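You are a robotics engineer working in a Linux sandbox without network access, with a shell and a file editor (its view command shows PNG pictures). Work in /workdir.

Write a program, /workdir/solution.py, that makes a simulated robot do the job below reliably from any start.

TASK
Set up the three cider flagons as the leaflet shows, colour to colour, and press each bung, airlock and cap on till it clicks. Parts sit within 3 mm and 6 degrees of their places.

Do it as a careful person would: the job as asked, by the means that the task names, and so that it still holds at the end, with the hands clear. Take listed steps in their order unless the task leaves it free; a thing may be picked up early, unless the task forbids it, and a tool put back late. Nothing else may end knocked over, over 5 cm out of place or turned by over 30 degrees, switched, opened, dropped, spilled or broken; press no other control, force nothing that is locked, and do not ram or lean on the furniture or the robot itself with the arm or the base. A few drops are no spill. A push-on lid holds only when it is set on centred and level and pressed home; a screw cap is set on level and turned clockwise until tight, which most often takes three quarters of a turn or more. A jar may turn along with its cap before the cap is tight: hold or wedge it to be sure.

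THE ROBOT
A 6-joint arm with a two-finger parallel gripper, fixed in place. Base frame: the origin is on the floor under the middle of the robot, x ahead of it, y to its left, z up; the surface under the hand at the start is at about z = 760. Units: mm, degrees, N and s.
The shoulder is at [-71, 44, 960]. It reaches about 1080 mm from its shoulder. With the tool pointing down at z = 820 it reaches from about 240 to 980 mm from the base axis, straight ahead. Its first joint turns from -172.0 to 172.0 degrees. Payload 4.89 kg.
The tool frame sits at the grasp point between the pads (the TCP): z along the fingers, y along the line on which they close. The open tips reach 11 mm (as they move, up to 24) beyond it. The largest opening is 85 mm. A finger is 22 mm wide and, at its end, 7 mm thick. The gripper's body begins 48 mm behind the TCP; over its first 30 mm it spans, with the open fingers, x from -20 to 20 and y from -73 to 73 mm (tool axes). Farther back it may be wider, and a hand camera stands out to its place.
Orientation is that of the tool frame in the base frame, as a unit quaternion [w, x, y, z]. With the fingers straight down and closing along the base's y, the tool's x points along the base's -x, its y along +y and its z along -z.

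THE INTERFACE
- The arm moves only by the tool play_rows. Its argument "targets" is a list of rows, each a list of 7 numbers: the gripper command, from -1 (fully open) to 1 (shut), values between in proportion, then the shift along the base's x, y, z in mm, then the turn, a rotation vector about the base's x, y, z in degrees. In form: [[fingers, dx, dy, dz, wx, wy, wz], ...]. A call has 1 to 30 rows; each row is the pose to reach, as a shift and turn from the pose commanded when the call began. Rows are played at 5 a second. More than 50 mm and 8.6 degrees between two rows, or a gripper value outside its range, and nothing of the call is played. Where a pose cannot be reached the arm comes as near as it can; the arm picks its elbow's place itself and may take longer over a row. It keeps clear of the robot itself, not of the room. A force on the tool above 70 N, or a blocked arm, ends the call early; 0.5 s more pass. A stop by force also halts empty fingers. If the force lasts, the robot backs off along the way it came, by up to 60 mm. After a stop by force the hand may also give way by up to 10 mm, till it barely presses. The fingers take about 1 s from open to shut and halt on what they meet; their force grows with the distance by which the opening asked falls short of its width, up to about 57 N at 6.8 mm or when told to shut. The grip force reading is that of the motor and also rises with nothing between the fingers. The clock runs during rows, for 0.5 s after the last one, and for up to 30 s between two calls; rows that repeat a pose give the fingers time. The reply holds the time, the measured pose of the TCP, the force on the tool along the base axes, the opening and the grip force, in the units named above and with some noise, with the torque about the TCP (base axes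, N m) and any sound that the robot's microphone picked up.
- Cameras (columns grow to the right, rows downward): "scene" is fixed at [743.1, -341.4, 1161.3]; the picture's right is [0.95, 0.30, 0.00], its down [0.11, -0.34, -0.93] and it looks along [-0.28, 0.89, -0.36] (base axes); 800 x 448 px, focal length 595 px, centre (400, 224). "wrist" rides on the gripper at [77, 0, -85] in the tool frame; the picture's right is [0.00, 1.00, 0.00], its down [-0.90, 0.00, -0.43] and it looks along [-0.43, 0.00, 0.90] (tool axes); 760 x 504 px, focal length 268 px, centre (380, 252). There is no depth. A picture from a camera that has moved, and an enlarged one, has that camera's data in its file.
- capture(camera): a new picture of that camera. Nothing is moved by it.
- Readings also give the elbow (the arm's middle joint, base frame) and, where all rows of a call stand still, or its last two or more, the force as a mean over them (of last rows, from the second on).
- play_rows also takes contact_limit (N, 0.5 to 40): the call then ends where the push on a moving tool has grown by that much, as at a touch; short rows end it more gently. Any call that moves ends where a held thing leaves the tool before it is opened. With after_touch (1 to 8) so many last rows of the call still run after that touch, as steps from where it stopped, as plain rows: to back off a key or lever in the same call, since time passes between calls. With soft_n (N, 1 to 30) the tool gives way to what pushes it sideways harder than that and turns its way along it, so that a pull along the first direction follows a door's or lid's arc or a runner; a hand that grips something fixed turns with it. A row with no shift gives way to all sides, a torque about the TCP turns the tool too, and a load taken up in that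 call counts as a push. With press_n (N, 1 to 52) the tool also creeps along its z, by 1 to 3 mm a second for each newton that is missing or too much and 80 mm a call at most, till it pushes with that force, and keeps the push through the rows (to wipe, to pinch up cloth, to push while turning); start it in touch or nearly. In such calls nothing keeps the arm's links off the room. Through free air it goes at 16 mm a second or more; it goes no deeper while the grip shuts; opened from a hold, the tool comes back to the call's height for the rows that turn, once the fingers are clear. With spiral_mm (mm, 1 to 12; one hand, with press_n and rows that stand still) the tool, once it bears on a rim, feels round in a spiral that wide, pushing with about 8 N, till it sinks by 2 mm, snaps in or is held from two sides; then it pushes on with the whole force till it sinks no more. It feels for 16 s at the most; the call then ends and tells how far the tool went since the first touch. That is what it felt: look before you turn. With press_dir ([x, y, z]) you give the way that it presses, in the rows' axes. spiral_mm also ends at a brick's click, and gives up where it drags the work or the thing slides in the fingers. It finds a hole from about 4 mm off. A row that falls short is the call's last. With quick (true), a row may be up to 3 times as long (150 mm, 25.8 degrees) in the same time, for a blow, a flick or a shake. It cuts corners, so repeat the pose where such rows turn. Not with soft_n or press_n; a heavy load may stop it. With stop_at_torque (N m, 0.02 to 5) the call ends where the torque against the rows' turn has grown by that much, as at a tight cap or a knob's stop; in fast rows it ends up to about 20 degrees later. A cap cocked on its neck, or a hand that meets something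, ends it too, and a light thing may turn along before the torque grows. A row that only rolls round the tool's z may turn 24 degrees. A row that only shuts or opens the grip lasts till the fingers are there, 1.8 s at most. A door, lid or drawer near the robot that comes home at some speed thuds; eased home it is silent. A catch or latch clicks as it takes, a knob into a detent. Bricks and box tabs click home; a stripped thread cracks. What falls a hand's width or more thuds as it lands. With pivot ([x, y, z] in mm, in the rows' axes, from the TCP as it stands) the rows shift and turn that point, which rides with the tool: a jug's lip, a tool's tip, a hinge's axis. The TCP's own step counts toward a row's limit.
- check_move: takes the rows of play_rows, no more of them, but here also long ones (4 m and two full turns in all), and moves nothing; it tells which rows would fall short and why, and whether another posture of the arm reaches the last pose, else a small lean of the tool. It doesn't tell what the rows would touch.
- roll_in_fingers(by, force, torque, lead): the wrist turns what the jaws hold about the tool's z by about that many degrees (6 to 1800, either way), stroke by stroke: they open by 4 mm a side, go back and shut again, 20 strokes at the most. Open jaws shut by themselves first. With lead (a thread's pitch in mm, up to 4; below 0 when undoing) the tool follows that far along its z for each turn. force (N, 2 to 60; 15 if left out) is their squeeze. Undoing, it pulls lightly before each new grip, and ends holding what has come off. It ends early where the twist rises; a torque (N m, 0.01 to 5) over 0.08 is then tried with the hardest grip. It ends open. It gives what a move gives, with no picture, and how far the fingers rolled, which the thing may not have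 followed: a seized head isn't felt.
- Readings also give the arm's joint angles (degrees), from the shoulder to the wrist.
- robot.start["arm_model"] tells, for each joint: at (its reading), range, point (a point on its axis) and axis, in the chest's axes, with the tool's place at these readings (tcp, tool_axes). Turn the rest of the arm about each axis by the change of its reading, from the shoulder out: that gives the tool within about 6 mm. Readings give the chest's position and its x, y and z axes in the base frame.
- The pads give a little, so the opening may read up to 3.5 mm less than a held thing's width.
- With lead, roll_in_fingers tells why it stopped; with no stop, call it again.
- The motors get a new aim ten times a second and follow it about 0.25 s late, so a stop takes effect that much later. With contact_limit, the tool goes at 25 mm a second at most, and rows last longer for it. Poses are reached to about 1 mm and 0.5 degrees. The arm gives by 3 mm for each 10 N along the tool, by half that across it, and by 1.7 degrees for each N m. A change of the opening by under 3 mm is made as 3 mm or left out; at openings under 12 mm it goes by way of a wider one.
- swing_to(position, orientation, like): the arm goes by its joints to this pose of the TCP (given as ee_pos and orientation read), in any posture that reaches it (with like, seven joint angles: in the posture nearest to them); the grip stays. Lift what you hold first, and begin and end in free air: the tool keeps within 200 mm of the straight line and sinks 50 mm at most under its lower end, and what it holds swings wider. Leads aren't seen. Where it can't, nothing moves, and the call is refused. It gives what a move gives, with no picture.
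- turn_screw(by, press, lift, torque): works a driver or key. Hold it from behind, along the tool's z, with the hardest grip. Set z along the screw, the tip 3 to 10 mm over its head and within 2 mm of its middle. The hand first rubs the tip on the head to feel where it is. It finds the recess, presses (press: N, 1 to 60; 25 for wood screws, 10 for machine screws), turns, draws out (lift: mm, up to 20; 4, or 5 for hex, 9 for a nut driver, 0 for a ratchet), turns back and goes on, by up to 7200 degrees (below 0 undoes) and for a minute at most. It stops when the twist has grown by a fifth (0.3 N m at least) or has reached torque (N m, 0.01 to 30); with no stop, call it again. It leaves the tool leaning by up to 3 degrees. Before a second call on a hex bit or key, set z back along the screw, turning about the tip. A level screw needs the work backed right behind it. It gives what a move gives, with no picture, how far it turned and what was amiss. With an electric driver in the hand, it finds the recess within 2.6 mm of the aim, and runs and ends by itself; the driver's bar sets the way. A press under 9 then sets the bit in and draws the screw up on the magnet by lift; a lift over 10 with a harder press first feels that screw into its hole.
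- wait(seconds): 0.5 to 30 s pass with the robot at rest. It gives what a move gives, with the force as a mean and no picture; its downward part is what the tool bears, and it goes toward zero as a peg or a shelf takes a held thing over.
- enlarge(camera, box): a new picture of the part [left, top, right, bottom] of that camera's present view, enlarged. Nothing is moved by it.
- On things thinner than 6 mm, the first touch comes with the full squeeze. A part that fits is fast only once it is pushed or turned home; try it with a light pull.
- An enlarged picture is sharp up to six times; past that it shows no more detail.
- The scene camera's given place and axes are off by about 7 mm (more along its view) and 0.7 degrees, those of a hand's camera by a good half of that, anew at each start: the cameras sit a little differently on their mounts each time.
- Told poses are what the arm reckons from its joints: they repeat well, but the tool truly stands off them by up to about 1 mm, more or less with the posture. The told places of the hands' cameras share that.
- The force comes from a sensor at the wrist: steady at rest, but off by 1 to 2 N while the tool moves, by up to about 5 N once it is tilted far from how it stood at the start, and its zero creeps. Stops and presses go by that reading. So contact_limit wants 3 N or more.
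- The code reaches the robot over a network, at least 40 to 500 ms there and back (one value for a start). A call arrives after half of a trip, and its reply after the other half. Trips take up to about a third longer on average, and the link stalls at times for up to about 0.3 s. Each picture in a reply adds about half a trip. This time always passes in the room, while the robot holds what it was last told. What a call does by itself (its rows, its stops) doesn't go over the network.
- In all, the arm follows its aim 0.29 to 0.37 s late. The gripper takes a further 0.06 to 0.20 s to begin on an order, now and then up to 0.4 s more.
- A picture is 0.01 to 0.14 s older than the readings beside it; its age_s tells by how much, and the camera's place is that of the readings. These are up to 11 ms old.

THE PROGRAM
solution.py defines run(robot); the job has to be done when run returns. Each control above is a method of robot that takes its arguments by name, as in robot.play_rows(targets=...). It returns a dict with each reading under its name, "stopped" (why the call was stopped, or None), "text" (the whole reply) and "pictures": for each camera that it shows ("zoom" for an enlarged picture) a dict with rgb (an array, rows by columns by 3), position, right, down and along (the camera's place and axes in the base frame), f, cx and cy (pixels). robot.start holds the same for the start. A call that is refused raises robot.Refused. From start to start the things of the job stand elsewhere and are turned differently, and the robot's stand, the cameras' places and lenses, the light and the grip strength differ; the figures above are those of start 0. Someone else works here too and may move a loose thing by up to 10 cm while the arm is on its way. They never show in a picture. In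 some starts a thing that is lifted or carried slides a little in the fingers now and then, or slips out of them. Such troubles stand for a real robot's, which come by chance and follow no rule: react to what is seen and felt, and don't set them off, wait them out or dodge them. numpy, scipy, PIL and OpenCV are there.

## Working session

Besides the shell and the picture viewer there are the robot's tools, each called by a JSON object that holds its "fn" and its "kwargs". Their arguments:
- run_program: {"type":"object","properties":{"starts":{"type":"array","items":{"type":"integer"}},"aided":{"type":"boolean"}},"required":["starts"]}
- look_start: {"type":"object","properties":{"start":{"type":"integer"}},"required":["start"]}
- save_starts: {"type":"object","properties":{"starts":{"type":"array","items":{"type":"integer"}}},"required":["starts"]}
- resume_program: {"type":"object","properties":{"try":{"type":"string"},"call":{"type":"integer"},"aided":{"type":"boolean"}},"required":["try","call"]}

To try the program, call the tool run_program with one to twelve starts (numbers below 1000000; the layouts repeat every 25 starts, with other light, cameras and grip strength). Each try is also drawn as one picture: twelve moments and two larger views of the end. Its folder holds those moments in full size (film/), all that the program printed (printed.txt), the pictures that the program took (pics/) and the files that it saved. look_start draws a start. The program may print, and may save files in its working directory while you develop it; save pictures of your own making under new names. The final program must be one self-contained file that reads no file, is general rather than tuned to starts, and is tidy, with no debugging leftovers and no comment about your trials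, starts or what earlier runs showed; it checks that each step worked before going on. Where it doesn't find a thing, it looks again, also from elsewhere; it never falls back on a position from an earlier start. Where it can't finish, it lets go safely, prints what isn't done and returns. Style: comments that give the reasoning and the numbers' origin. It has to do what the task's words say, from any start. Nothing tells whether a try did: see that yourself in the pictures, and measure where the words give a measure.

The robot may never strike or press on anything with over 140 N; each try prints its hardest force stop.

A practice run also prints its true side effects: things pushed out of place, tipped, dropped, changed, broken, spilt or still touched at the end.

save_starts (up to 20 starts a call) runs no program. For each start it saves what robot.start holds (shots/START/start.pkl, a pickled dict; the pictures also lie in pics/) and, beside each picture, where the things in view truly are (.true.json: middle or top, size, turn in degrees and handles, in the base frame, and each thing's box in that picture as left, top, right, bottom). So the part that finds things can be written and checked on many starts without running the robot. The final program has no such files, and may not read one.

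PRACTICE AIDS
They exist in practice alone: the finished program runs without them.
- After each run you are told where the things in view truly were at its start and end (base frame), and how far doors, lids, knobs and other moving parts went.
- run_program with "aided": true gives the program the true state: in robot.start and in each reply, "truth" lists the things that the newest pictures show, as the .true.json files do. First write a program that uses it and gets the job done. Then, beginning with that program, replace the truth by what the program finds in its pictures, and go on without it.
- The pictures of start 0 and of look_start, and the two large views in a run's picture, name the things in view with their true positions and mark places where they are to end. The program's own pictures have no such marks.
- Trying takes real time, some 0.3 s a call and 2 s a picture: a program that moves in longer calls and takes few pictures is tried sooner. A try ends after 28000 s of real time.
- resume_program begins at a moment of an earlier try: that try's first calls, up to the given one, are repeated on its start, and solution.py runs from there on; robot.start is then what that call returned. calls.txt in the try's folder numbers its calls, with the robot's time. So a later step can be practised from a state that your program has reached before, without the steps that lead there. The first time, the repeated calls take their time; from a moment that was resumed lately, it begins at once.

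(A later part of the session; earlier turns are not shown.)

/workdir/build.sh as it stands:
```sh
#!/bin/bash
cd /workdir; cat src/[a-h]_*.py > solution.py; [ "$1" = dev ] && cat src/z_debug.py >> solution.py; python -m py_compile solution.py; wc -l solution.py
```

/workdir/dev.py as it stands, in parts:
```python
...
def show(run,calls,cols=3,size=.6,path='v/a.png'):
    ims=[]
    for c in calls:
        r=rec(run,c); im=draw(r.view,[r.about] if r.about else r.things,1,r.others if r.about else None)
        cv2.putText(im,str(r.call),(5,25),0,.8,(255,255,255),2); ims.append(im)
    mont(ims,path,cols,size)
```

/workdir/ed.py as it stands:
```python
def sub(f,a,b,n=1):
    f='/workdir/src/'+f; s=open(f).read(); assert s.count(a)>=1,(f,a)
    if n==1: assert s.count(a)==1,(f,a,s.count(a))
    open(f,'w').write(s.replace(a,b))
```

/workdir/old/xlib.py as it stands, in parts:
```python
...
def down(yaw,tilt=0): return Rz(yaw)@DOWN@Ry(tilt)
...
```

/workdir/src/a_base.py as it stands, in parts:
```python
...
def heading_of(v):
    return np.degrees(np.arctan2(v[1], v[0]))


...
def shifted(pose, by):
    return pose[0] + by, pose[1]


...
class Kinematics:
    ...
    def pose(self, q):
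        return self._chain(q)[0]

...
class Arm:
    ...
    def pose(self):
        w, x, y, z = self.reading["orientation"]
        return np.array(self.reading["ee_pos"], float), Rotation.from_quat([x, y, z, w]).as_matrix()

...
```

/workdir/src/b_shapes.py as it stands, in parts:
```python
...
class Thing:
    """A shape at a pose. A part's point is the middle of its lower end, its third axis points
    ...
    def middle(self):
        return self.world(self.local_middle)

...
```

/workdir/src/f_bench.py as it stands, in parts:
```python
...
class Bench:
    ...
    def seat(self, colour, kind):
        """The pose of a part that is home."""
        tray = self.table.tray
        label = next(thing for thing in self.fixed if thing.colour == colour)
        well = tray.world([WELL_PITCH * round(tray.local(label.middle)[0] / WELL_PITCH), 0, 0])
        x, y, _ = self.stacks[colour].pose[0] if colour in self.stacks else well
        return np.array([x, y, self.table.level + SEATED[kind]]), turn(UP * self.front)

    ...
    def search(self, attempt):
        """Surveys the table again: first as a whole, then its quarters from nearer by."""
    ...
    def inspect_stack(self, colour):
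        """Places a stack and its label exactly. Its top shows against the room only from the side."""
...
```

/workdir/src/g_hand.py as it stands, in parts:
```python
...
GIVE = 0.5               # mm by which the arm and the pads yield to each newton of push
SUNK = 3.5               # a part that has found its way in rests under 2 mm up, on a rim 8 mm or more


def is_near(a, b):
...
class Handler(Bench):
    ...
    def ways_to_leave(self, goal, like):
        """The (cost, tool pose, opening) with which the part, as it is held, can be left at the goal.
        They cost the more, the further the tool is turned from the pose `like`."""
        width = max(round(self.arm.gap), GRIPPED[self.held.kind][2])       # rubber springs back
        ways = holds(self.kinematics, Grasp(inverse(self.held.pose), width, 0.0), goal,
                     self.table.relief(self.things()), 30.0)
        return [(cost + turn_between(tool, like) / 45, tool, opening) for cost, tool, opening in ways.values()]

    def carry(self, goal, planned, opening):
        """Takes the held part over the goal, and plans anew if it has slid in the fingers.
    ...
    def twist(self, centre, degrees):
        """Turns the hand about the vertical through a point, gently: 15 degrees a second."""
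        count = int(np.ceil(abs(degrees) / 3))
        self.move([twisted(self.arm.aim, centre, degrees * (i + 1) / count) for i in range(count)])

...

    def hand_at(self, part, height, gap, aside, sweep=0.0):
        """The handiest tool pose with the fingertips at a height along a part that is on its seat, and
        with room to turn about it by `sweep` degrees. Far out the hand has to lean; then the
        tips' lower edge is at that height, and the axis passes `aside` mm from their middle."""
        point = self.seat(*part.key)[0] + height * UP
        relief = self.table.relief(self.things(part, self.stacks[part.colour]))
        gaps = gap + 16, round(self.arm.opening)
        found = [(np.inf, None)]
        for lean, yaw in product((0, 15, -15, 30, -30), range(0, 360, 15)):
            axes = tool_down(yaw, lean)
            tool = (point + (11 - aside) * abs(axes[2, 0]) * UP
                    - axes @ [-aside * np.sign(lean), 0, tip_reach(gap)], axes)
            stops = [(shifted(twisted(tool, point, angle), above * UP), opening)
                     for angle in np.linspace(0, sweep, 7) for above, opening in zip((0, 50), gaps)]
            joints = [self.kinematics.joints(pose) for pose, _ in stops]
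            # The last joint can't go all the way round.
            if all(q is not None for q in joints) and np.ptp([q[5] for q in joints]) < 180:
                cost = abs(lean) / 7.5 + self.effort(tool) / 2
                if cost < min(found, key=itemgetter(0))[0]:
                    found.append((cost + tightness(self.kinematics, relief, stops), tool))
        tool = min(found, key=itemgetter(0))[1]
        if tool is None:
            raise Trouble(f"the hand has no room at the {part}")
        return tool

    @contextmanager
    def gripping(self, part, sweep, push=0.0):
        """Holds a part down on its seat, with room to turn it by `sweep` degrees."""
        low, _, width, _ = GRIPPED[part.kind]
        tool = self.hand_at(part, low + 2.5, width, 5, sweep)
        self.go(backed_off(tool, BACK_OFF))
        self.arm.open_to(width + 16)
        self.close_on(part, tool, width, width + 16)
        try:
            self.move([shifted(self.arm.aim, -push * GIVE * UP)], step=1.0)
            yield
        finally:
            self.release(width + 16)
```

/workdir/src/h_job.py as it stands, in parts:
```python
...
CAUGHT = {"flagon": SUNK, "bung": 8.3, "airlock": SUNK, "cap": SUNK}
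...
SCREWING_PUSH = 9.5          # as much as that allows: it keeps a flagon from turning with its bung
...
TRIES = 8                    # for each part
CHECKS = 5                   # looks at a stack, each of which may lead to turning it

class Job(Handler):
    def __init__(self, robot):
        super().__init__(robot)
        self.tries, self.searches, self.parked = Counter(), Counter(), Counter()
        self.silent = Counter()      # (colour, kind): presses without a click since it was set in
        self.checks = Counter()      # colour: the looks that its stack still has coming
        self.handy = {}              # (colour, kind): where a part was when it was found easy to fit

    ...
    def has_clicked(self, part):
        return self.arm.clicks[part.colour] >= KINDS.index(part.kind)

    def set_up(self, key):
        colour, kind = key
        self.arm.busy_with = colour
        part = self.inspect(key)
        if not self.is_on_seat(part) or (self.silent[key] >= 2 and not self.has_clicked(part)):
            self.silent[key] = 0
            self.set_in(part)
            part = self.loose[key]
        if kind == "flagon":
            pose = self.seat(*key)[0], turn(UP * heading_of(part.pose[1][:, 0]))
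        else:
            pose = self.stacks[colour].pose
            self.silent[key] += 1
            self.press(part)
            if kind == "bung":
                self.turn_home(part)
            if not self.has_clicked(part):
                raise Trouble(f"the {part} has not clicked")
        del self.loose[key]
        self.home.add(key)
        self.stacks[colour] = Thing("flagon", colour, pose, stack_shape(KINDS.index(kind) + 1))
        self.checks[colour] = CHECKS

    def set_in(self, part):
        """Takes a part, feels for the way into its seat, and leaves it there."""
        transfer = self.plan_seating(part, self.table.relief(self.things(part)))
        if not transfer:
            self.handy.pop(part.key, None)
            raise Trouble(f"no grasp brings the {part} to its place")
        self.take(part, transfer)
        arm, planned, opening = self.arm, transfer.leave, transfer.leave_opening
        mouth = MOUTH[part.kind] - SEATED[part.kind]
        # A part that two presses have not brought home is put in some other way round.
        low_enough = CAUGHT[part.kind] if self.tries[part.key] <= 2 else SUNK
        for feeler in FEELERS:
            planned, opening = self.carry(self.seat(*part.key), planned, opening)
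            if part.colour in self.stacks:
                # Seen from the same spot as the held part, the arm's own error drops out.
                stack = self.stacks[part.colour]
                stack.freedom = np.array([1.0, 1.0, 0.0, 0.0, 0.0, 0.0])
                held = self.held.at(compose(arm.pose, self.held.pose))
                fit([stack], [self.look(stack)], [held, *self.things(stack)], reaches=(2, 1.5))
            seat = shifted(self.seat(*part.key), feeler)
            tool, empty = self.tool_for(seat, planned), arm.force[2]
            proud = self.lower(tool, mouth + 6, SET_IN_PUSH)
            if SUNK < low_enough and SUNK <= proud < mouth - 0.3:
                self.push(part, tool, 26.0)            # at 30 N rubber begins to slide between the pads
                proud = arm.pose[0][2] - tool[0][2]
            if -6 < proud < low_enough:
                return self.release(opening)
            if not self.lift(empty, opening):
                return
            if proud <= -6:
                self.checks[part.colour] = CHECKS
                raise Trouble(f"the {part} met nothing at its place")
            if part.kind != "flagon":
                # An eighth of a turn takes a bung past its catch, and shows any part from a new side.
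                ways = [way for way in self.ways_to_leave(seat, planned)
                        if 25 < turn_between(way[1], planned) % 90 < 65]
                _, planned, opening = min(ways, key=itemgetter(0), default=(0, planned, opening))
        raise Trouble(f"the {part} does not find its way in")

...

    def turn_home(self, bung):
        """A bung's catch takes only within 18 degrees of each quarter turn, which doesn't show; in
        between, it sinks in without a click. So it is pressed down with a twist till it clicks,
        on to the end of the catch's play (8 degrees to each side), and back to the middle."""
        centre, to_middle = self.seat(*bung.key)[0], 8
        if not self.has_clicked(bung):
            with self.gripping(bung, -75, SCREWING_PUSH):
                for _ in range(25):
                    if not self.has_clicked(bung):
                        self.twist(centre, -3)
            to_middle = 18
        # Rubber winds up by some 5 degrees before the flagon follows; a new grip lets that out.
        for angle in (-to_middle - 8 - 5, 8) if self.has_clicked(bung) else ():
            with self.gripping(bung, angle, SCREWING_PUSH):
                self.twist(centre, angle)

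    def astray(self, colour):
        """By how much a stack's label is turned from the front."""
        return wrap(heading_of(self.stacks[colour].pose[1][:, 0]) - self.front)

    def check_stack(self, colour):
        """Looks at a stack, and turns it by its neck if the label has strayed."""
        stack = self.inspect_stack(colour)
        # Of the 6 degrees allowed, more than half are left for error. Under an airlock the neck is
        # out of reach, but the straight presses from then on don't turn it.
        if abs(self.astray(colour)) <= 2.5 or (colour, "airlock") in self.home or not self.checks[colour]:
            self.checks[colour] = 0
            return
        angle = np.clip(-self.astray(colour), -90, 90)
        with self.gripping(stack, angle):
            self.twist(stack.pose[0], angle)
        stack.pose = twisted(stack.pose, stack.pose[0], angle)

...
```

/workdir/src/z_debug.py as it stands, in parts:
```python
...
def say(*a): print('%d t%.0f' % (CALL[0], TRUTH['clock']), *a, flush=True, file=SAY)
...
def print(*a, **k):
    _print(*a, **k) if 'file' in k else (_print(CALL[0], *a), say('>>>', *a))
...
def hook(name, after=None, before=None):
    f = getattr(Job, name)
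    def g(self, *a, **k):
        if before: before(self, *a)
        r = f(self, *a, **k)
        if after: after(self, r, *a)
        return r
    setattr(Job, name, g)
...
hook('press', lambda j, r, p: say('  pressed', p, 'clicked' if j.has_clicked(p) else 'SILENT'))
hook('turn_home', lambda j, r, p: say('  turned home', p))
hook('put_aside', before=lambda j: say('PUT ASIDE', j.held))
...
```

```bash
cd /workdir; python - <<'E'
from ed import sub
sub('g_hand.py','''    def hand_at(self, part, height, gap, aside, sweep=0.0):
        """The handiest tool pose with the fingertips at a height along a part that is on its seat, and
        with room to turn about it by `sweep` degrees. Far out the hand has to lean; then the
        tips' lower edge is at that height, and the axis passes `aside` mm from their middle."""''',
'''    def hand_at(self, part, height, gap, aside, sweep=(0, 0), yaws=ANY_YAW):
        """The handiest tool pose with the fingertips at a height along a part that is on its seat, and
        with room to turn about it between the angles of `sweep`. Far out the hand has to lean; then
        the tips' lower edge is at that height, and the axis passes `aside` mm from their middle."""''')
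sub('g_hand.py','product((0, 15, -15, 30, -30), range(0, 360, 15))','product((0, 15, -15, 30, -30), yaws)')
sub('g_hand.py','np.linspace(0, sweep, 7)','np.linspace(*sweep, 7)')
sub('g_hand.py','''    def gripping(self, part, sweep, push=0.0):
        """Holds a part down on its seat, with room to turn it by `sweep` degrees."""''','''    def gripping(self, part, sweep, push=0.0, yaws=ANY_YAW):
        """Holds a part down on its seat, with room to turn it between the angles of `sweep`."""''')
sub('g_hand.py','width, 5, sweep)','width, 5, sweep, yaws)')
sub('g_hand.py','''on a rim 8 mm or more
''','''on a rim 8 mm or more
ANY_YAW = range(0, 360, 15)
''')
s=open('src/h_job.py').read()
a=s.index('    def turn_home'); b=s.index('    def astray')
s=s[:a]+'''    def twist_home(self, bung):
        """A bung's catch takes only within 18 degrees of each quarter turn, which doesn't show; in
        between, it sinks in without a click. So it is pressed down with a twist till it clicks."""
        with self.gripping(bung, (0, -78), SCREWING_PUSH):
            for _ in range(26):
                if not self.has_clicked(bung):
                    self.twist(self.seat(*bung.key)[0], -3)

    def centre_bung(self, stack):
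        """A bung's catch has 9 degrees of play to each side, more than a part may be off. So the bung is
        rocked to both ends and brought back to the middle; the rubber takes up 2 to 3 degrees each way.
        Between the pads its head acts as an octagon, and follows the hand best when held by the flats."""
        bung = Thing("bung", stack.colour, self.seat(stack.colour, "bung"))
        flats = heading_of(stack.pose[1][:, 0]) + np.arange(22.5, 360, 45)
        with self.gripping(bung, (-12, 12), SCREWING_PUSH, flats):
            for angle in (-12, 24, -11):
                self.twist(bung.pose[0], angle)

'''+s[b:]
open('src/h_job.py','w').write(s)
sub('h_job.py','''            if kind == "bung":
                self.turn_home(part)
''','''            if kind == "bung":
                self.off_centre.add(colour)
                if not self.has_clicked(part):
                    self.twist_home(part)
''')
sub('h_job.py','''        self.handy = {} ''','''        self.off_centre = set()      # colours whose bung may be anywhere in the play of its catch
        self.handy = {} ''')
sub('h_job.py','''        """Looks at a stack, and turns it by its neck if the label has strayed."""
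        stack = self.inspect_stack(colour)
''','''        """Looks at a stack, centres its new bung, and turns it by its neck if the label has strayed."""
        stack = self.inspect_stack(colour)
        if colour in self.off_centre and (colour, "bung") in self.home and self.checks[colour] > 2:
            self.centre_bung(stack)
            self.off_centre.remove(colour)
            return
''')
sub('h_job.py','''        with self.gripping(stack, angle):''','''        with self.gripping(stack, (0, angle)):''')
sub('h_job.py','''CHECKS = 5                   # looks at a stack, each of which may lead to turning it''','''CHECKS = 6                   # looks at a stack, each of which may lead to turning it or its bung''')
sub('h_job.py','''        arm, planned, opening = self.arm, transfer.leave, transfer.leave_opening
        mouth = MOUTH[part.kind] - SEATED[part.kind]
''','''        # A part that may be left higher up needs room for the fingers only that far down.
        spare = UP * (CAUGHT[part.kind] - SUNK)
        arm, planned, opening = self.arm, shifted(transfer.leave, spare), transfer.leave_opening
        mouth = MOUTH[part.kind] - SEATED[part.kind]
''')
sub('h_job.py','''self.carry(self.seat(*part.key), planned, opening)''','''self.carry(shifted(self.seat(*part.key), spare), planned, opening)''')
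sub('h_job.py','''SUNK <= proud < mouth - 0.3:''','''SUNK <= proud < mouth + 2:''')
sub('h_job.py','''self.ways_to_leave(seat, planned)''','''self.ways_to_leave(shifted(seat, spare), planned)''')
sub('z_debug.py',"hook('turn_home', lambda j, r, p: say('  turned home', p))","hook('twist_home', lambda j, r, p: say('  twisted home', p))\nhook('centre_bung', lambda j, r, p: say('  centred', p))")
E
grep -B8 -A3 "no longer" runs/031_start17/say.txt runs/031_start22/say.txt -h | cut -c1-170; grep -B8 "has not clicked" runs/031_start17/say.txt | cut -c1-170
```

```text
96 t278   held gap 31.7/21N m0.89 moved [0.  0.1 0. ] [ 0.   0.1 -0.1] err [ 0.7 -0.5  1.5] tilt 90/90
99 t286   sunk to 0.8 F [-0.7  0.2  0.2] gap 31.7 
101 t289 PARK ('yellow', 'cap')
109 t310 inspect yellow cap at [-123.8 -212.1    6.5] err [-0.8  0.2  0.9] tilt 0/0 m0.93 
109 t310   take cost 4.2 lean 15/15 open 58/58
119 t332   held gap 40.1/19N m0.87 moved [ 0.2  0.3 -0.3] [ 0.  -0.4  0. ] err [-0.2 -0.5  0.3] tilt 0/0
122 t341   held gap 40.1/19N m0.86 moved [ 0.1  0.1 -0.1] [0.  0.1 0. ] err [-0.6  0.2  0.8] tilt 0/0
124 t347   sunk to 0.4 F [0.4 0.2 1.5] gap 40.1 
132 t361 >>> Trying again: the yellow airlock is no longer where it was seen
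146 t392 search 0 missing []
155 t414   label 1.00 red err [ 0.1 -0.1  0.9] tilt 0/0 label -1
155 t414 inspect red flagon at [-238.6  -14.2   67.5] err [ 0.1 -0.1  0.9] tilt 0/0 label -1 m0.95 
--
995 t1896    ! ['heard: snap']  F [-0.8, 3.1, 18.4]
995 t1896   pushed to -0.8 F [-0.8  3.1 18.4] gap 22.1
997 t1900   sunk to -0.6 F [0.  0.3 1. ] gap 21.6 
998 t1901   pressed red airlock clicked
1006 t1915   label 1.00 red err [-0.5 -0.2  0.9] tilt 0/0 label -2 bungrel 2
1006 t1915   stack red astray -1.0 err [-0.5 -0.2  0.9] tilt 0/0 label -2 bungrel 2 [-108.3    0.9    6. ]
1013 t1926 inspect yellow airlock at [362.3 170.5  16.2] err [-0.8  0.5  0.5] tilt 90/90 m0.67 free
1013 t1926   take cost 5.0 lean 30/60 open 50/50
1017 t1938 >>> Trying again: the yellow airlock is no longer where it was seen
1029 t1956 inspect yellow airlock at [318.6 247.   15.9] err [-0.7  0.6  0.3] tilt 90/90 m0.68 free
1029 t1956   take cost 9.8 lean 21/75 open 50/50
1038 t1974   held gap 31.7/21N m0.82 moved [ 0.4  0.3 -0.2] [-0.  -0.4 -0. ] err [ 0.2 -0.8  0.9] tilt 91/90
--
493 t1143    ! ['heard: snap']  F [-1.7, 0.0, 18.8]
493 t1143   pushed to -0.8 F [-1.7  0.  18.8] gap 22.1
495 t1148   sunk to -1.1 F [-0.6  0.9  0.5] gap 22.1 
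496 t1149   pressed yellow airlock clicked
503 t1163   label 1.00 yellow err [0.2 0.2 0.9] tilt 0/0 label -0 bungrel -5
503 t1163   stack yellow astray 0.0 err [0.2 0.2 0.9] tilt 0/0 label -0 bungrel -5 [-0.1  0.6  6. ]
510 t1179 inspect blue airlock at [ 322.9 -187.    15.7] err [-0.4  0.1  0.1] tilt 90/90 m0.90 free
510 t1179   take cost 4.5 lean 45/45 open 50/50
513 t1188 >>> Trying again: the blue airlock is no longer where it was seen
527 t1215 inspect blue airlock at [ 353.5 -283.9   16. ] err [-0.3 -0.1  0.4] tilt 91/91 m0.71 free
527 t1215   take cost 5.0 lean 31/60 open 50/50
536 t1235   held gap 32.0/23N m0.90 moved [0.  0.5 0.3] [-0.1 -0.4  0.2] err [-0.7  0.2  0.3] tilt 91/91
288 t683   sunk to 0.7 F [0.2 0.1 0.4] gap 28.3 stack [-108.3    0.8] err [-0.4  0.7  0.9]
290 t686   hand at red bung 26 lean 0
294 t696   sunk to -0.8 F [0.1 0.6 0.1] gap 0.0 
295 t697   pressed red bung SILENT
295 t697   hand at red bung 15.5 lean 0
312 t719    ! ['heard: snap']  F [-2.5, 1.4, 10.4]
313 t720    ! ['heard: pop']  F [0.0, 0.4, 0.2]
315 t723   turned home red bung
315 t723 >>> Trying again: the red bung has not clicked
```

```bash
cd /workdir; python - <<'E'
from ed import sub
sub('h_job.py','''        with self.gripping(bung, (0, -78), SCREWING_PUSH):
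            for _ in range(26):
                if not self.has_clicked(bung):
                    self.twist(self.seat(*bung.key)[0], -3)
''','''        centre = self.seat(*bung.key)[0]
        with self.gripping(bung, (0, -84), SCREWING_PUSH):
            for _ in range(25):
                if not self.has_clicked(bung):
                    self.twist(centre, -3)
            self.twist(centre, -9)                     # at its very edge the catch can let go again
''')
E
cat > summ.py <<'E'
"""Per try: end state from the logged truth (aided runs)."""
import re,glob,sys
for f in sorted(glob.glob(f'runs/{sys.argv[1]}*/say.txt')):
    L=open(f).read().splitlines()
    st=[l for l in L if '  stack ' in l and 'astray' in l][-3:]
    print(f[5:-8],[(re.search(r'astray (\S+)',l)[1],(re.search(r'label (\S+)',l) or '  ')[1],(re.search(r'bungrel (\S+)',l) or '  ')[1]) for l in st],
          'stops',sum('passed its limit' in l for l in L),'pops',sum('pop' in l for l in L),L[-1][-22:])
E
./build.sh dev; python summ.py 031
```

```text
2260 solution.py
031_start12 [('0.0', '-0', '-5'), ('0.0', '-0', '-5'), ('4.0', '-0', '-4')] stops 0 pops 0 >>> end t 1814 cpu 101
031_start17 [('0.0', '-1', '2'), ('-0.0', '-1', '-6'), ('-4.2', '-1', ' ')] stops 0 pops 1 >>> end t 2280 cpu 216
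031_start18 [('0.0', '-0', '-4'), ('1.0', '-0', '-4'), ('1.0', '-0', '-4')] stops 1 pops 0 >>> end t 1642 cpu 102
031_start19 [('2.2', '0', '-3'), ('1.0', '-0', '-4'), ('1.0', '-0', '0')] stops 0 pops 0 >>> end t 1766 cpu 144
031_start20 [('0.0', '-0', '-3'), ('-1.0', '-0', '-3'), ('0.0', '-0', '-2')] stops 0 pops 0  >>> end t 1611 cpu 98
031_start21 [('-0.0', '-0', '-3'), ('-0.0', '1', '-4'), ('-0.0', '1', '-2')] stops 0 pops 0  >>> end t 1414 cpu 96
031_start22 [('-1.0', '-0', '-7'), ('0.0', '-0', '-5'), ('1.1', '0', '-2')] stops 0 pops 0  >>> end t 1692 cpu 93
031_start23 [('1.0', '0', '-3'), ('-0.8', '0', '-3'), ('-0.4', '-0', '-4')] stops 1 pops 1 >>> end t 1828 cpu 112
```

{"fn": "run_program", "kwargs": {"starts": [17,22,24,1,8,13,37,41], "aided": true}}

```text
start 17: the program ran to its end; ended at 1745 s after 862 calls; force stops 1, the hardest at 75 N; side effects: none; picture: runs/034_start17/film.png
truly, at the start (base frame, mm): stoneware flagon middle [270.0, -728.0, 807.0], turned 54.0 degrees; stoneware flagon middle [149.0, -596.0, 807.0], turned 31.0 degrees; stoneware flagon middle [408.0, -882.0, 807.0], turned -120.0 degrees; bung middle [411.0, -407.0, 753.0], turned 77.0 degrees; airlock middle [337.0, -470.0, 757.0], turned -132.0 degrees; dust cap middle [649.0, -753.0, 746.0], turned 4.0 degrees; bung middle [563.0, -630.0, 753.0], turned 85.0 degrees; airlock middle [427.0, -542.0, 762.0], turned 115.0 degrees; dust cap middle [492.0, -787.0, 746.0], turned 76.0 degrees; bung middle [689.0, -550.0, 753.0], turned 148.0 degrees; airlock middle [615.0, -312.0, 756.0], turned -72.0 degrees; dust cap middle [353.0, -795.0, 746.0], turned -148.0 degrees; tumbler middle [-28.0, -735.0, 808.0], turned 45.0 degrees; tumbler middle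 [-113.0, -778.0, 808.0], turned 45.0 degrees; cider flagons leaflet middle [285.0, -335.0, 873.0], turned 45.0 degrees
truly, at the end (base frame, mm): stoneware flagon middle [353.0, -627.0, 813.0], turned 47.0 degrees; stoneware flagon middle [430.0, -549.0, 813.0], turned 46.0 degrees; stoneware flagon middle [505.0, -474.0, 813.0], turned 45.0 degrees; bung middle [353.0, -627.0, 881.0], turned 50.0 degrees; airlock middle [353.0, -627.0, 907.0], turned 128.0 degrees; dust cap middle [353.0, -627.0, 940.0], turned -116.0 degrees; bung middle [430.0, -549.0, 881.0], turned 131.0 degrees; airlock middle [430.0, -549.0, 907.0], turned -58.0 degrees; dust cap middle [430.0, -549.0, 940.0], turned 61.0 degrees; bung middle [505.0, -474.0, 881.0], turned -136.0 degrees; airlock middle [505.0, -474.0, 907.0], turned 14.0 degrees; dust cap middle [505.0, -474.0, 940.0], turned -88.0 degrees; airlock stand middle [578.0, -387.0, 755.0], turned 45.0 degrees; cheese mould middle [759.0, -361.0, 771.0], turned 45.0 degrees
truly, parts that move: left balance pan turns from -10 (shut) to 10 (open) degrees: 0 at the start, 0 to 0 on the way, 0 at the end; balance beam turns from 0 (shut) to 8 (open) degrees: -0 at the start, -0 to -0 on the way, -0 at the end
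169 Trying again: the yellow flagon is no longer where it was seen
192 Trying again: the fingers met something on their way to the yellow flagon
862 All three flagons are set up.
862 end t 1745 cpu 158

start 22: the program ran to its end; ended at 1676 s after 732 calls; force stops 1, the hardest at 70 N; side effects: none; picture: runs/034_start22/film.png
truly, at the start (base frame, mm): stoneware flagon middle [433.0, 672.0, 807.0], turned -38.0 degrees; stoneware flagon middle [547.0, 818.0, 807.0], turned 78.0 degrees; stoneware flagon middle [323.0, 526.0, 807.0], turned -16.0 degrees; bung middle [715.0, 620.0, 753.0], turned -68.0 degrees; airlock middle [704.0, 320.0, 756.0], turned -30.0 degrees; dust cap middle [541.0, 488.0, 746.0], turned -70.0 degrees; bung middle [488.0, 424.0, 753.0], turned 99.0 degrees; airlock middle [899.0, 350.0, 756.0], turned -113.0 degrees; dust cap middle [584.0, 316.0, 746.0], turned -73.0 degrees; bung middle [591.0, 420.0, 753.0], turned -75.0 degrees; airlock middle [749.0, 201.0, 756.0], turned -71.0 degrees; dust cap middle [460.0, 539.0, 746.0], turned 78.0 degrees; apple middle [105.0, 630.0, 792.0], turned 130.0 degrees; apple middle [169.0, 694.0, 791.0], turned -145.0 degrees; apple middle [41.0, 567.0, 793.0], turned -153.0 degrees; quince middle [258.0, 774.0, 801.0], turned 44.0 degrees
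truly, at the end (base frame, mm): stoneware flagon middle [576.0, 638.0, 813.0], turned -46.0 degrees; stoneware flagon middle [653.0, 562.0, 813.0], turned -44.0 degrees; stoneware flagon middle [728.0, 485.0, 813.0], turned -44.0 degrees; bung middle [576.0, 638.0, 881.0], turned -136.0 degrees; airlock middle [576.0, 638.0, 907.0], turned 163.0 degrees; dust cap middle [576.0, 638.0, 940.0], turned 80.0 degrees; bung middle [653.0, 562.0, 881.0], turned -132.0 degrees; airlock middle [653.0, 562.0, 907.0], turned -54.0 degrees; dust cap middle [653.0, 562.0, 940.0], turned -118.0 degrees; bung middle [728.0, 485.0, 881.0], turned -133.0 degrees; airlock middle [728.0, 485.0, 907.0], turned -60.0 degrees; dust cap middle [728.0, 486.0, 940.0], turned -132.0 degrees
truly, parts that move: right balance pan turns from -10 (shut) to 10 (open) degrees: 0 at the start, 0 to 0 on the way, 0 at the end; left balance pan turns from -10 (shut) to 10 (open) degrees: 0 at the start, 0 to 0 on the way, 0 at the end
552 Trying again: stopped in row 4: the held thing left the tool; the commanded pose is now the measured one
732 All three flagons are set up.
732 end t 1676 cpu 89

start 24: the program ran to its end; ended at 1621 s after 769 calls; force stops 0; side effects: none; picture: runs/034_start24/film.png
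truly, at the start (base frame, mm): stoneware flagon middle [507.0, 685.0, 807.0], turned -42.0 degrees; stoneware flagon middle [598.0, 777.0, 807.0], turned 68.0 degrees; stoneware flagon middle [411.0, 587.0, 807.0], turned -43.0 degrees; bung middle [837.0, 538.0, 753.0], turned -9.0 degrees; airlock middle [696.0, 642.0, 756.0], turned -24.0 degrees; dust cap middle [570.0, 265.0, 746.0], turned 101.0 degrees; bung middle [517.0, 480.0, 753.0], turned -41.0 degrees; airlock middle [688.0, 503.0, 763.0], turned 151.0 degrees; dust cap middle [574.0, 403.0, 746.0], turned 172.0 degrees; bung middle [380.0, 467.0, 753.0], turned -56.0 degrees; airlock middle [680.0, 199.0, 756.0], turned 88.0 degrees; dust cap middle [642.0, 350.0, 746.0], turned -172.0 degrees
truly, at the end (base frame, mm): stoneware flagon middle [613.0, 601.0, 813.0], turned -47.0 degrees; stoneware flagon middle [689.0, 525.0, 813.0], turned -46.0 degrees; stoneware flagon middle [765.0, 448.0, 813.0], turned -46.0 degrees; bung middle [613.0, 601.0, 881.0], turned 134.0 degrees; airlock middle [613.0, 601.0, 907.0], turned 176.0 degrees; dust cap middle [613.0, 601.0, 940.0], turned 55.0 degrees; bung middle [689.0, 525.0, 881.0], turned -44.0 degrees; airlock middle [689.0, 525.0, 907.0], turned -54.0 degrees; dust cap middle [689.0, 525.0, 940.0], turned 172.0 degrees; bung middle [765.0, 448.0, 881.0], turned 135.0 degrees; airlock middle [765.0, 448.0, 907.0], turned -60.0 degrees; dust cap middle [765.0, 448.0, 940.0], turned 38.0 degrees; airlock stand middle [851.0, 377.0, 755.0], turned -45.0 degrees
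truly, parts that move: left balance pan turns from -10 (shut) to 10 (open) degrees: 0 at the start, 0 to 0 on the way, 0 at the end
35 Trying again: the red airlock is no longer where it was seen
85 Trying again: stopped in row 5: the held thing left the tool; the commanded pose is now the measured one
592 Trying again: stopped in row 4: the held thing left the tool; the commanded pose is now the measured one
769 All three flagons are set up.
769 end t 1621 cpu 111

start 1: the program ran to its end; ended at 1560 s after 766 calls; force stops 0; side effects: none; picture: runs/034_start1/film.png
truly, at the start (base frame, mm): stoneware flagon middle [613.0, 686.0, 807.0], turned -80.0 degrees; stoneware flagon middle [817.0, 671.0, 807.0], turned -69.0 degrees; stoneware flagon middle [432.0, 661.0, 807.0], turned -129.0 degrees; bung middle [732.0, 550.0, 753.0], turned 52.0 degrees; airlock middle [535.0, 415.0, 756.0], turned -68.0 degrees; dust cap middle [652.0, 113.0, 746.0], turned -93.0 degrees; bung middle [412.0, 473.0, 753.0], turned 85.0 degrees; airlock middle [663.0, 316.0, 762.0], turned 148.0 degrees; dust cap middle [447.0, 269.0, 746.0], turned -94.0 degrees; bung middle [756.0, 454.0, 753.0], turned -10.0 degrees; airlock middle [673.0, 253.0, 756.0], turned 95.0 degrees; dust cap middle [468.0, 384.0, 746.0], turned -98.0 degrees; airlock stand middle [668.0, 215.0, 755.0], turned -90.0 degrees; cheese mould middle [558.0, 68.0, 771.0], turned -90.0 degrees
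truly, at the end (base frame, mm): stoneware flagon middle [659.0, 543.0, 813.0], turned -90.0 degrees; stoneware flagon middle [659.0, 435.0, 813.0], turned -90.0 degrees; stoneware flagon middle [659.0, 328.0, 813.0], turned -89.0 degrees; bung middle [659.0, 543.0, 881.0], turned 0.0 degrees; airlock middle [659.0, 543.0, 907.0], turned 131.0 degrees; dust cap middle [659.0, 543.0, 940.0], turned 162.0 degrees; bung middle [659.0, 435.0, 881.0], turned 2.0 degrees; airlock middle [659.0, 435.0, 907.0], turned -81.0 degrees; dust cap middle [659.0, 435.0, 940.0], turned 147.0 degrees; bung middle [659.0, 328.0, 881.0], turned 2.0 degrees; airlock middle [659.0, 328.0, 907.0], turned -62.0 degrees; dust cap middle [659.0, 328.0, 940.0], turned 158.0 degrees; quince middle [530.0, 865.0, 801.0], turned -1.0 degrees
truly, parts that move: left balance pan turns from -10 (shut) to 10 (open) degrees: 0 at the start, 0 to 0 on the way, 0 at the end
766 All three flagons are set up.
766 end t 1560 cpu 100

start 8: the program ran to its end; ended at 1637 s after 812 calls; force stops 0; side effects: none; picture: runs/034_start8/film.png
truly, at the start (base frame, mm): stoneware flagon middle [536.0, 752.0, 807.0], turned -3.0 degrees; stoneware flagon middle [631.0, 879.0, 807.0], turned 55.0 degrees; stoneware flagon middle [355.0, 536.0, 807.0], turned -50.0 degrees; bung middle [745.0, 228.0, 753.0], turned -133.0 degrees; airlock middle [723.0, 374.0, 756.0], turned 87.0 degrees; dust cap middle [888.0, 371.0, 746.0], turned -59.0 degrees; bung middle [613.0, 496.0, 753.0], turned -133.0 degrees; airlock middle [804.0, 636.0, 756.0], turned -128.0 degrees; dust cap middle [518.0, 301.0, 746.0], turned 80.0 degrees; bung middle [451.0, 598.0, 753.0], turned -148.0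 degrees; airlock middle [982.0, 438.0, 756.0], turned -115.0 degrees; dust cap middle [615.0, 377.0, 746.0], turned 99.0 degrees; apple middle [77.0, 602.0, 793.0], turned -153.0 degrees
truly, at the end (base frame, mm): stoneware flagon middle [613.0, 672.0, 813.0], turned -44.0 degrees; stoneware flagon middle [689.0, 596.0, 813.0], turned -46.0 degrees; stoneware flagon middle [765.0, 519.0, 813.0], turned -45.0 degrees; bung middle [613.0, 672.0, 881.0], turned 136.0 degrees; airlock middle [613.0, 672.0, 907.0], turned -45.0 degrees; dust cap middle [613.0, 672.0, 940.0], turned -43.0 degrees; bung middle [689.0, 596.0, 881.0], turned -133.0 degrees; airlock middle [689.0, 596.0, 907.0], turned -98.0 degrees; dust cap middle [689.0, 596.0, 940.0], turned -132.0 degrees; bung middle [765.0, 519.0, 881.0], turned -134.0 degrees; airlock middle [765.0, 519.0, 907.0], turned -51.0 degrees; dust cap middle [765.0, 519.0, 940.0], turned -112.0 degrees; airlock stand middle [851.0, 448.0, 755.0], turned -45.0 degrees
truly, parts that move: left balance pan turns from -10 (shut) to 10 (open) degrees: 0 at the start, 0 to 0 on the way, 0 at the end; right balance pan turns from -10 (shut) to 10 (open) degrees: 0 at the start, 0 to 0 on the way, 0 at the end
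533 Trying again: stopped in row 4: the held thing left the tool; the commanded pose is now the measured one
812 All three flagons are set up.
812 end t 1637 cpu 107

start 13: the program ran to its end; ended at 1634 s after 762 calls; force stops 0; side effects: none; picture: runs/034_start13/film.png
truly, at the start (base frame, mm): stoneware flagon middle [456.0, 689.0, 807.0], turned -22.0 degrees; stoneware flagon middle [557.0, 806.0, 807.0], turned -143.0 degrees; stoneware flagon middle [558.0, 454.0, 807.0], turned 127.0 degrees; bung middle [706.0, 341.0, 753.0], turned 135.0 degrees; airlock middle [794.0, 502.0, 781.0], turned 120.0 degrees; dust cap middle [801.0, 316.0, 746.0], turned -155.0 degrees; bung middle [503.0, 577.0, 753.0], turned 15.0 degrees; airlock middle [572.0, 287.0, 756.0], turned 175.0 degrees; dust cap middle [951.0, 429.0, 746.0], turned 147.0 degrees; bung middle [470.0, 487.0, 753.0], turned -93.0 degrees; airlock middle [811.0, 626.0, 756.0], turned -16.0 degrees; dust cap middle [755.0, 238.0, 746.0], turned -112.0 degrees
truly, at the end (base frame, mm): stoneware flagon middle [610.0, 674.0, 813.0], turned -44.0 degrees; stoneware flagon middle [688.0, 597.0, 813.0], turned -45.0 degrees; stoneware flagon middle [764.0, 521.0, 813.0], turned -44.0 degrees; bung middle [610.0, 674.0, 881.0], turned 44.0 degrees; airlock middle [610.0, 674.0, 907.0], turned -144.0 degrees; dust cap middle [610.0, 674.0, 940.0], turned -80.0 degrees; bung middle [688.0, 597.0, 881.0], turned -45.0 degrees; airlock middle [688.0, 597.0, 907.0], turned -90.0 degrees; dust cap middle [688.0, 597.0, 940.0], turned -139.0 degrees; bung middle [764.0, 521.0, 881.0], turned -133.0 degrees; airlock middle [764.0, 521.0, 907.0], turned -67.0 degrees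; dust cap middle [764.0, 521.0, 940.0], turned 39.0 degrees; airlock stand middle [850.0, 448.0, 755.0], turned -45.0 degrees
truly, parts that move: left balance pan turns from -10 (shut) to 10 (open) degrees: 0 at the start, 0 to 0 on the way, 0 at the end; balance beam turns from 0 (shut) to 8 (open) degrees: -0 at the start, -0 to -0 on the way, -0 at the end; right balance pan turns from -10 (shut) to 10 (open) degrees: 0 at the start, 0 to 0 on the way, 0 at the end
762 All three flagons are set up.
762 end t 1634 cpu 95

start 37: the program ran to its end; ended at 1509 s after 732 calls; force stops 0; side effects: none; picture: runs/034_start37/film.png
truly, at the start (base frame, mm): stoneware flagon middle [425.0, 677.0, 807.0], turned 81.0 degrees; stoneware flagon middle [558.0, 792.0, 807.0], turned 26.0 degrees; stoneware flagon middle [327.0, 537.0, 807.0], turned -12.0 degrees; bung middle [472.0, 522.0, 753.0], turned 87.0 degrees; airlock middle [558.0, 403.0, 756.0], turned 162.0 degrees; dust cap middle [756.0, 276.0, 746.0], turned 94.0 degrees; bung middle [500.0, 444.0, 753.0], turned 10.0 degrees; airlock middle [634.0, 699.0, 756.0], turned 147.0 degrees; dust cap middle [634.0, 258.0, 746.0], turned 145.0 degrees; bung middle [448.0, 351.0, 753.0], turned 98.0 degrees; airlock middle [893.0, 343.0, 756.0], turned -168.0 degrees; dust cap middle [705.0, 336.0, 746.0], turned -75.0 degrees; apple middle [41.0, 567.0, 793.0], turned -153.0 degrees; apple middle [106.0, 630.0, 792.0], turned 130.0 degrees; apple middle [169.0, 694.0, 791.0], turned -145.0 degrees; right balance pan middle [53.0, 831.0, 877.0], turned to 0.0 degrees (shut -10.0, open 10.0)
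truly, at the end (base frame, mm): stoneware flagon middle [578.0, 638.0, 813.0], turned -47.0 degrees; stoneware flagon middle [654.0, 560.0, 813.0], turned -44.0 degrees; stoneware flagon middle [729.0, 485.0, 813.0], turned -45.0 degrees; bung middle [578.0, 638.0, 881.0], turned 43.0 degrees; airlock middle [578.0, 638.0, 907.0], turned -45.0 degrees; dust cap middle [578.0, 638.0, 940.0], turned -26.0 degrees; bung middle [654.0, 560.0, 881.0], turned 47.0 degrees; airlock middle [654.0, 560.0, 907.0], turned -54.0 degrees; dust cap middle [654.0, 560.0, 940.0], turned -65.0 degrees; bung middle [729.0, 485.0, 881.0], turned 45.0 degrees; airlock middle [729.0, 485.0, 907.0], turned -66.0 degrees; dust cap middle [729.0, 485.0, 940.0], turned -120.0 degrees
truly, parts that move: right balance pan turns from -10 (shut) to 10 (open) degrees: 0 at the start, 0 to 0 on the way, 0 at the end; left balance pan turns from -10 (shut) to 10 (open) degrees: 0 at the start, 0 to 0 on the way, 0 at the end
732 All three flagons are set up.
732 end t 1508 cpu 93

start 41: the program ran to its end; ended at 1787 s after 818 calls; force stops 0; side effects: none; picture: runs/034_start41/film.png
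truly, at the start (base frame, mm): stoneware flagon middle [628.0, 612.0, 807.0], turned -169.0 degrees; stoneware flagon middle [636.0, 497.0, 807.0], turned 169.0 degrees; stoneware flagon middle [621.0, 776.0, 807.0], turned 149.0 degrees; bung middle [535.0, 500.0, 753.0], turned -169.0 degrees; airlock middle [109.0, 692.0, 757.0], turned 162.0 degrees; dust cap middle [461.0, 833.0, 746.0], turned -164.0 degrees; bung middle [232.0, 712.0, 753.0], turned -127.0 degrees; airlock middle [283.0, 593.0, 762.0], turned -90.0 degrees; dust cap middle [230.0, 916.0, 746.0], turned 167.0 degrees; bung middle [336.0, 491.0, 753.0], turned 26.0 degrees; airlock middle [246.0, 789.0, 756.0], turned 55.0 degrees; dust cap middle [323.0, 767.0, 746.0], turned 10.0 degrees; cider flagons leaflet middle [333.0, 347.0, 873.0], turned -179.0 degrees
truly, at the end (base frame, mm): stoneware flagon middle [494.0, 592.0, 813.0], turned -180.0 degrees; stoneware flagon middle [387.0, 592.0, 813.0], turned -179.0 degrees; stoneware flagon middle [278.0, 591.0, 813.0], turned -180.0 degrees; bung middle [494.0, 592.0, 881.0], turned -88.0 degrees; airlock middle [494.0, 592.0, 907.0], turned -26.0 degrees; dust cap middle [494.0, 592.0, 940.0], turned -29.0 degrees; bung middle [387.0, 592.0, 881.0], turned -89.0 degrees; airlock middle [387.0, 592.0, 907.0], turned 144.0 degrees; dust cap middle [387.0, 592.0, 940.0], turned 91.0 degrees; bung middle [278.0, 591.0, 881.0], turned -180.0 degrees; airlock middle [278.0, 591.0, 907.0], turned 135.0 degrees; dust cap middle [278.0, 591.0, 940.0], turned 10.0 degrees; cider flagons leaflet middle [333.0, 347.0, 873.0], turned -179.0 degrees; airlock stand middle [142.0, 595.0, 755.0], turned -176.0 degrees
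truly, parts that move: left balance pan turns from -10 (shut) to 10 (open) degrees: 0 at the start, 0 to 0 on the way, 0 at the end; balance beam turns from 0 (shut) to 8 (open) degrees: -0 at the start, -0 to -0 on the way, -0 at the end
818 All three flagons are set up.
818 end t 1787 cpu 213
```

```bash
cd /workdir
python summ.py 034; awk '$1>=150 && $1<=225' runs/034_start17/say.txt | cut -c1-170; grep -B12 -A8 "centred yellow" runs/034_start17/say.txt | cut -c1-150
```

```text
034_start1 [('0.0', '-0', '0'), ('-0.1', '-0', '2'), ('0.0', '-1', '1')] stops 0 pops 0 >>> end t 1560 cpu 100
034_start13 [('1.0', '-0', '-2'), ('0.0', '-0', '0'), ('0.7', '-0', '1')] stops 0 pops 0  >>> end t 1634 cpu 95
034_start17 [('0.0', '-2', '3'), ('0.0', '-1', '-5'), ('-1.0', '-1', '-1')] stops 1 pops 0 >>> end t 1745 cpu 158
034_start22 [('-0.8', '0', '0'), ('2.2', '1', '2'), ('2.0', '1', '1')] stops 1 pops 0  >>> end t 1676 cpu 89
034_start24 [('-0.9', '1', '1'), ('-0.6', '0', '2'), ('0.0', '1', '1')] stops 0 pops 0 >>> end t 1621 cpu 111
034_start37 [('-1.9', '-0', '0'), ('1.2', '0', '1'), ('1.0', '1', '0')] stops 0 pops 0  >>> end t 1508 cpu 93
034_start41 [('0.0', '-0', '2'), ('0.0', '-1', '0'), ('-1.0', '-1', '0')] stops 0 pops 0 >>> end t 1787 cpu 213
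034_start8 [('1.0', '-0', '0'), ('-1.2', '-0', '3'), ('1.0', '1', '1')] stops 0 pops 0 >>> end t 1637 cpu 107
156 t403   label 1.00 red err [0.1 0.7 0.9] tilt 0/0 label -2
156 t403   stack red astray -0.5 err [0.1 0.7 0.9] tilt 0/0 label -2 [-108.7   -0.2    6. ]
165 t420   label 1.00 yellow err [-0.3  0.2  0.9] tilt 0/0 label -1
165 t420 inspect yellow flagon at [-231.   165.2   67.5] err [-0.3  0.2  0.9] tilt 0/0 label -1 m0.92 
165 t420   take cost 0.0 lean 0/0 open 52/52
169 t427 >>> Trying again: the yellow flagon is no longer where it was seen
183 t447   label 0.14 yellow err [0.2 0.1 0.9] tilt 0/0 label -1
185 t452   label 1.00 yellow err [0.2 0.1 0.9] tilt 0/0 label -1
185 t452 inspect yellow flagon at [-241.3  223.4   67.5] err [0.2 0.1 0.9] tilt 0/0 label -1 m0.94 
185 t452   take cost 0.0 lean 0/0 open 52/52
192 t466 >>> Trying again: the fingers met something on their way to the yellow flagon
200 t480   label 1.00 yellow err [-0.2  0.3  0.9] tilt 0/0 label -1
200 t480 inspect yellow flagon at [-241.4  223.8   67.5] err [-0.2  0.3  0.9] tilt 0/0 label -1 m0.94 
200 t480   take cost 0.0 lean 0/0 open 52/52
209 t496   held gap 33.1/53N m0.91 moved [0.3 0.3 0.1] [0.1 1.3 0. ] err [0.1 0.1 0.6] tilt 1/0 label -1
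212 t506   held gap 33.1/53N m0.77 moved [ 0.1  0.1 -0. ] [ 0. -0.  0.] err [-0.8  0.5 -0.1] tilt 0/1 label -0
214 t511   sunk to 0.4 F [ 0.1  0.5 -5.1] gap 33.1 
223 t527   label 1.00 yellow err [0.1 0.1 0.9] tilt 0/0 label -1
223 t527   stack yellow astray -1.2 err [0.1 0.1 0.9] tilt 0/0 label -1 [ 1.2 -0.8  6. ]
389 t856   held gap 24.5/25N m0.89 moved [ 0.1  0.1 -0.2] [0.  0.2 0. ] err [0.3 0.4 1.4] tilt 0/0
393 t862   sunk to 11.4 F [-0.1 -0.2  0.1] gap 30.7 stack [ 0.9 -0.9] err [ 0.  -0.2  0.9]
401 t872   pushed to 5.8 F [-2.4  5.9 30.7] gap 30.7
404 t878   hand at yellow bung 26 lean 0
408 t886   sunk to 5.7 F [0.1 0.3 0.5] gap 0.0 
417 t897    ! ['heard: snap']  F [-1.6, 4.2, 32.6]
417 t897   pushed to -0.8 F [-1.6  4.2 32.6] gap 0.0
419 t902   sunk to -0.7 F [0.  0.5 0.6] gap 0.0 
420 t903   pressed yellow bung clicked
427 t916   label 0.93 yellow err [-0.5  0.   0.9] tilt 0/0 label -1 bungrel 6
427 t916   stack yellow astray -1.2 err [-0.5  0.   0.9] tilt 0/0 label -1 bungrel 6 [ 0.7 -0.4  6. ]
427 t916   hand at yellow bung 15.5 lean 0
439 t940   centred yellow flagon
447 t954   label 1.00 yellow err [ 0.3 -0.1  0.9] tilt 0/0 label -1 bungrel -5
447 t954   stack yellow astray 4.8 err [ 0.3 -0.1  0.9] tilt 0/0 label -1 bungrel -5 [ 1.2 -1.   6. ]
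447 t954   hand at yellow flagon 117.5 lean 0
463 t984   label 1.00 yellow err [0.  0.3 0.9] tilt 0/0 label -1 bungrel -5
463 t984   stack yellow astray 0.0 err [0.  0.3 0.9] tilt 0/0 label -1 bungrel -5 [ 1.3 -0.5  6. ]
469 t994 inspect blue bung at [ 183.8 -183.9   13. ] err [-0.2  0.6  0.4] tilt 0/0 m0.83 
469 t994   take cost 1.6 lean 0/0 open 49/49
478 t1012   held gap 24.0/24N m0.90 moved [ 0.6  0.3 -0.8] [0. 0. 0.] err [ 0.1 -0.2  0.7] tilt 0/0
```

```bash
cd /workdir; awk '($1>=186 && $1<=192) || ($1>=428 && $1<=439)' runs/034_start17/trace.txt | cut -c1-230; python - <<'E'
from dev import *
show('034_start17',[186,187,188,189,193,194],3,.66)
E
```

```text
186 t453.8 n3 d [0. 0. 0.] at [ 260.3 -636.4  916.9] miss [ 63.2 -10.8  -0.2] F [-3.6  0.3 -2.6] T [0.13, 0.02, -0.05] gap 52.3/0  
187 t458.9 n22 d [-96.9  63.7   2.5] at [ 163.1 -573.1  919.5] miss [ 62.9 -11.2  -0.1] F [-1.2 -0.  -0.8] T [0.08, -0.13, -0.01] gap 52.3/0  
189 t460.1 n2 d [-0.   0.1  0. ] at [ 163.1 -573.   919.6] miss [ 62.9 -11.2   0. ] F [-1.2  0.3 -0.5] T [0.02, -0.16, -0.01] gap 52.3/0  
190 t463.4 n19 d [-62.9  11.2 -40. ] at [ 128.1 -566.5  897.9] miss [ 90.9 -15.9  18.3] F [-0.3  1.1  1.2] T [-0.06, -0.12, -0.01] gap 52.3/0 5.0 stopped in row 13: the force on the tool changed by as much 
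191 t464.6 n3 d [0. 0. 0.] at [ 127.9 -566.8  897.9] miss [-0.2 -0.3  0. ] F [-1.1  0.2  0.8] T [-0.06, -0.19, -0.03] gap 52.3/0  
192 t466.3 n4 d [  4.7 -13.6  37.3] at [ 132.9 -579.8  934.5] miss [ 0.1  0.3 -0.7] F [-1.5  0.5 -1.4] T [0.01, -0.18, -0.04] gap 52.3/0  
428 t921.8 n22 d [  42.8 -102.6  -73.2] at [ 428.8 -549.1  946.7] miss [-0.7 -0.1 -0.7] F [-0.   0.1  0.2] T [0.01, 0.0, 0.03] gap 0.0/43  
429 t923.8 n3 d [0. 0. 0.] at [ 428.8 -549.2  946.8] miss [-0.7 -0.2 -0.6] F [-0.1  0.1  0.2] T [-0.02, 0.0, 0.03] gap 46.8/0  
430 t924.9 n2 d [0. 0. 0.] at [ 428.8 -549.1  946.8] miss [-0.7 -0.1 -0.6] F [-0.1  0.1  0.2] T [0.02, -0.01, 0.03] gap 46.8/0  
431 t927.5 n10 d [  0.7   0.1 -39.4] at [ 429.9 -549.5  907.5] miss [-0.4 -0.7 -0.5] F [-0.2  0.3  0.1] T [-0.03, -0.05, 0.03] gap 46.8/0 5.0 
432 t929.4 n3 d [0. 0. 0.] at [ 429.8 -549.4  907.5] miss [-0.5 -0.6 -0.5] F [-0.6  0.5  0.3] T [-0.02, -0.05, 0.06] gap 30.0/52  
433 t931.0 n5 d [ 0.   0.  -4.8] at [ 429.8 -549.4  907.5] miss [-0.5 -0.6  4.3] F [-0.4  1.5 10.2] T [0.18, 0.17, 0.05] gap 29.5/52  
434 t932.4 n4 d [ 0.  -0.2  0. ] at [ 430.1 -549.7  907.5] miss [-0.2 -0.7  4.3] F [-0.7  2.4 10.9] T [0.05, 0.17, 0.24] gap 29.5/51  
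435 t934.7 n8 d [-0.1  0.3  0. ] at [ 430.1 -549.6  907. ] miss [-0.1 -0.9  3.8] F [0.7 0.  7.9] T [-0.01, 0.0, -0.17] gap 28.8/47  
436 t936.1 n4 d [ 0.  -0.1  0. ] at [ 430.  -549.7  907. ] miss [-0.3 -0.9  3.8] F [-0.7  1.7  7.8] T [0.01, -0.01, 0.16] gap 28.8/47  
437 t937.2 n2 d [0.  0.  3.8] at [ 430.  -549.7  907. ] miss [-0.3 -0.9  0. ] F [0.  0.1 0.2] T [-0.04, -0.01, 0.12] gap 28.8/46  
438 t938.8 n3 d [0. 0. 0.] at [ 430.  -549.6  907. ] miss [-0.3 -0.8  0. ] F [-0.1  0.1 -0.1] T [-0.01, -0.07, 0.01] gap 46.8/0  
439 t940.3 n4 d [ 0.  0. 40.] at [ 429.7 -549.   947. ] miss [-0.6 -0.2  0. ] F [-0.2  0.7 -0.5] T [-0.07, -0.05, 0.0] gap 46.8/0  
```

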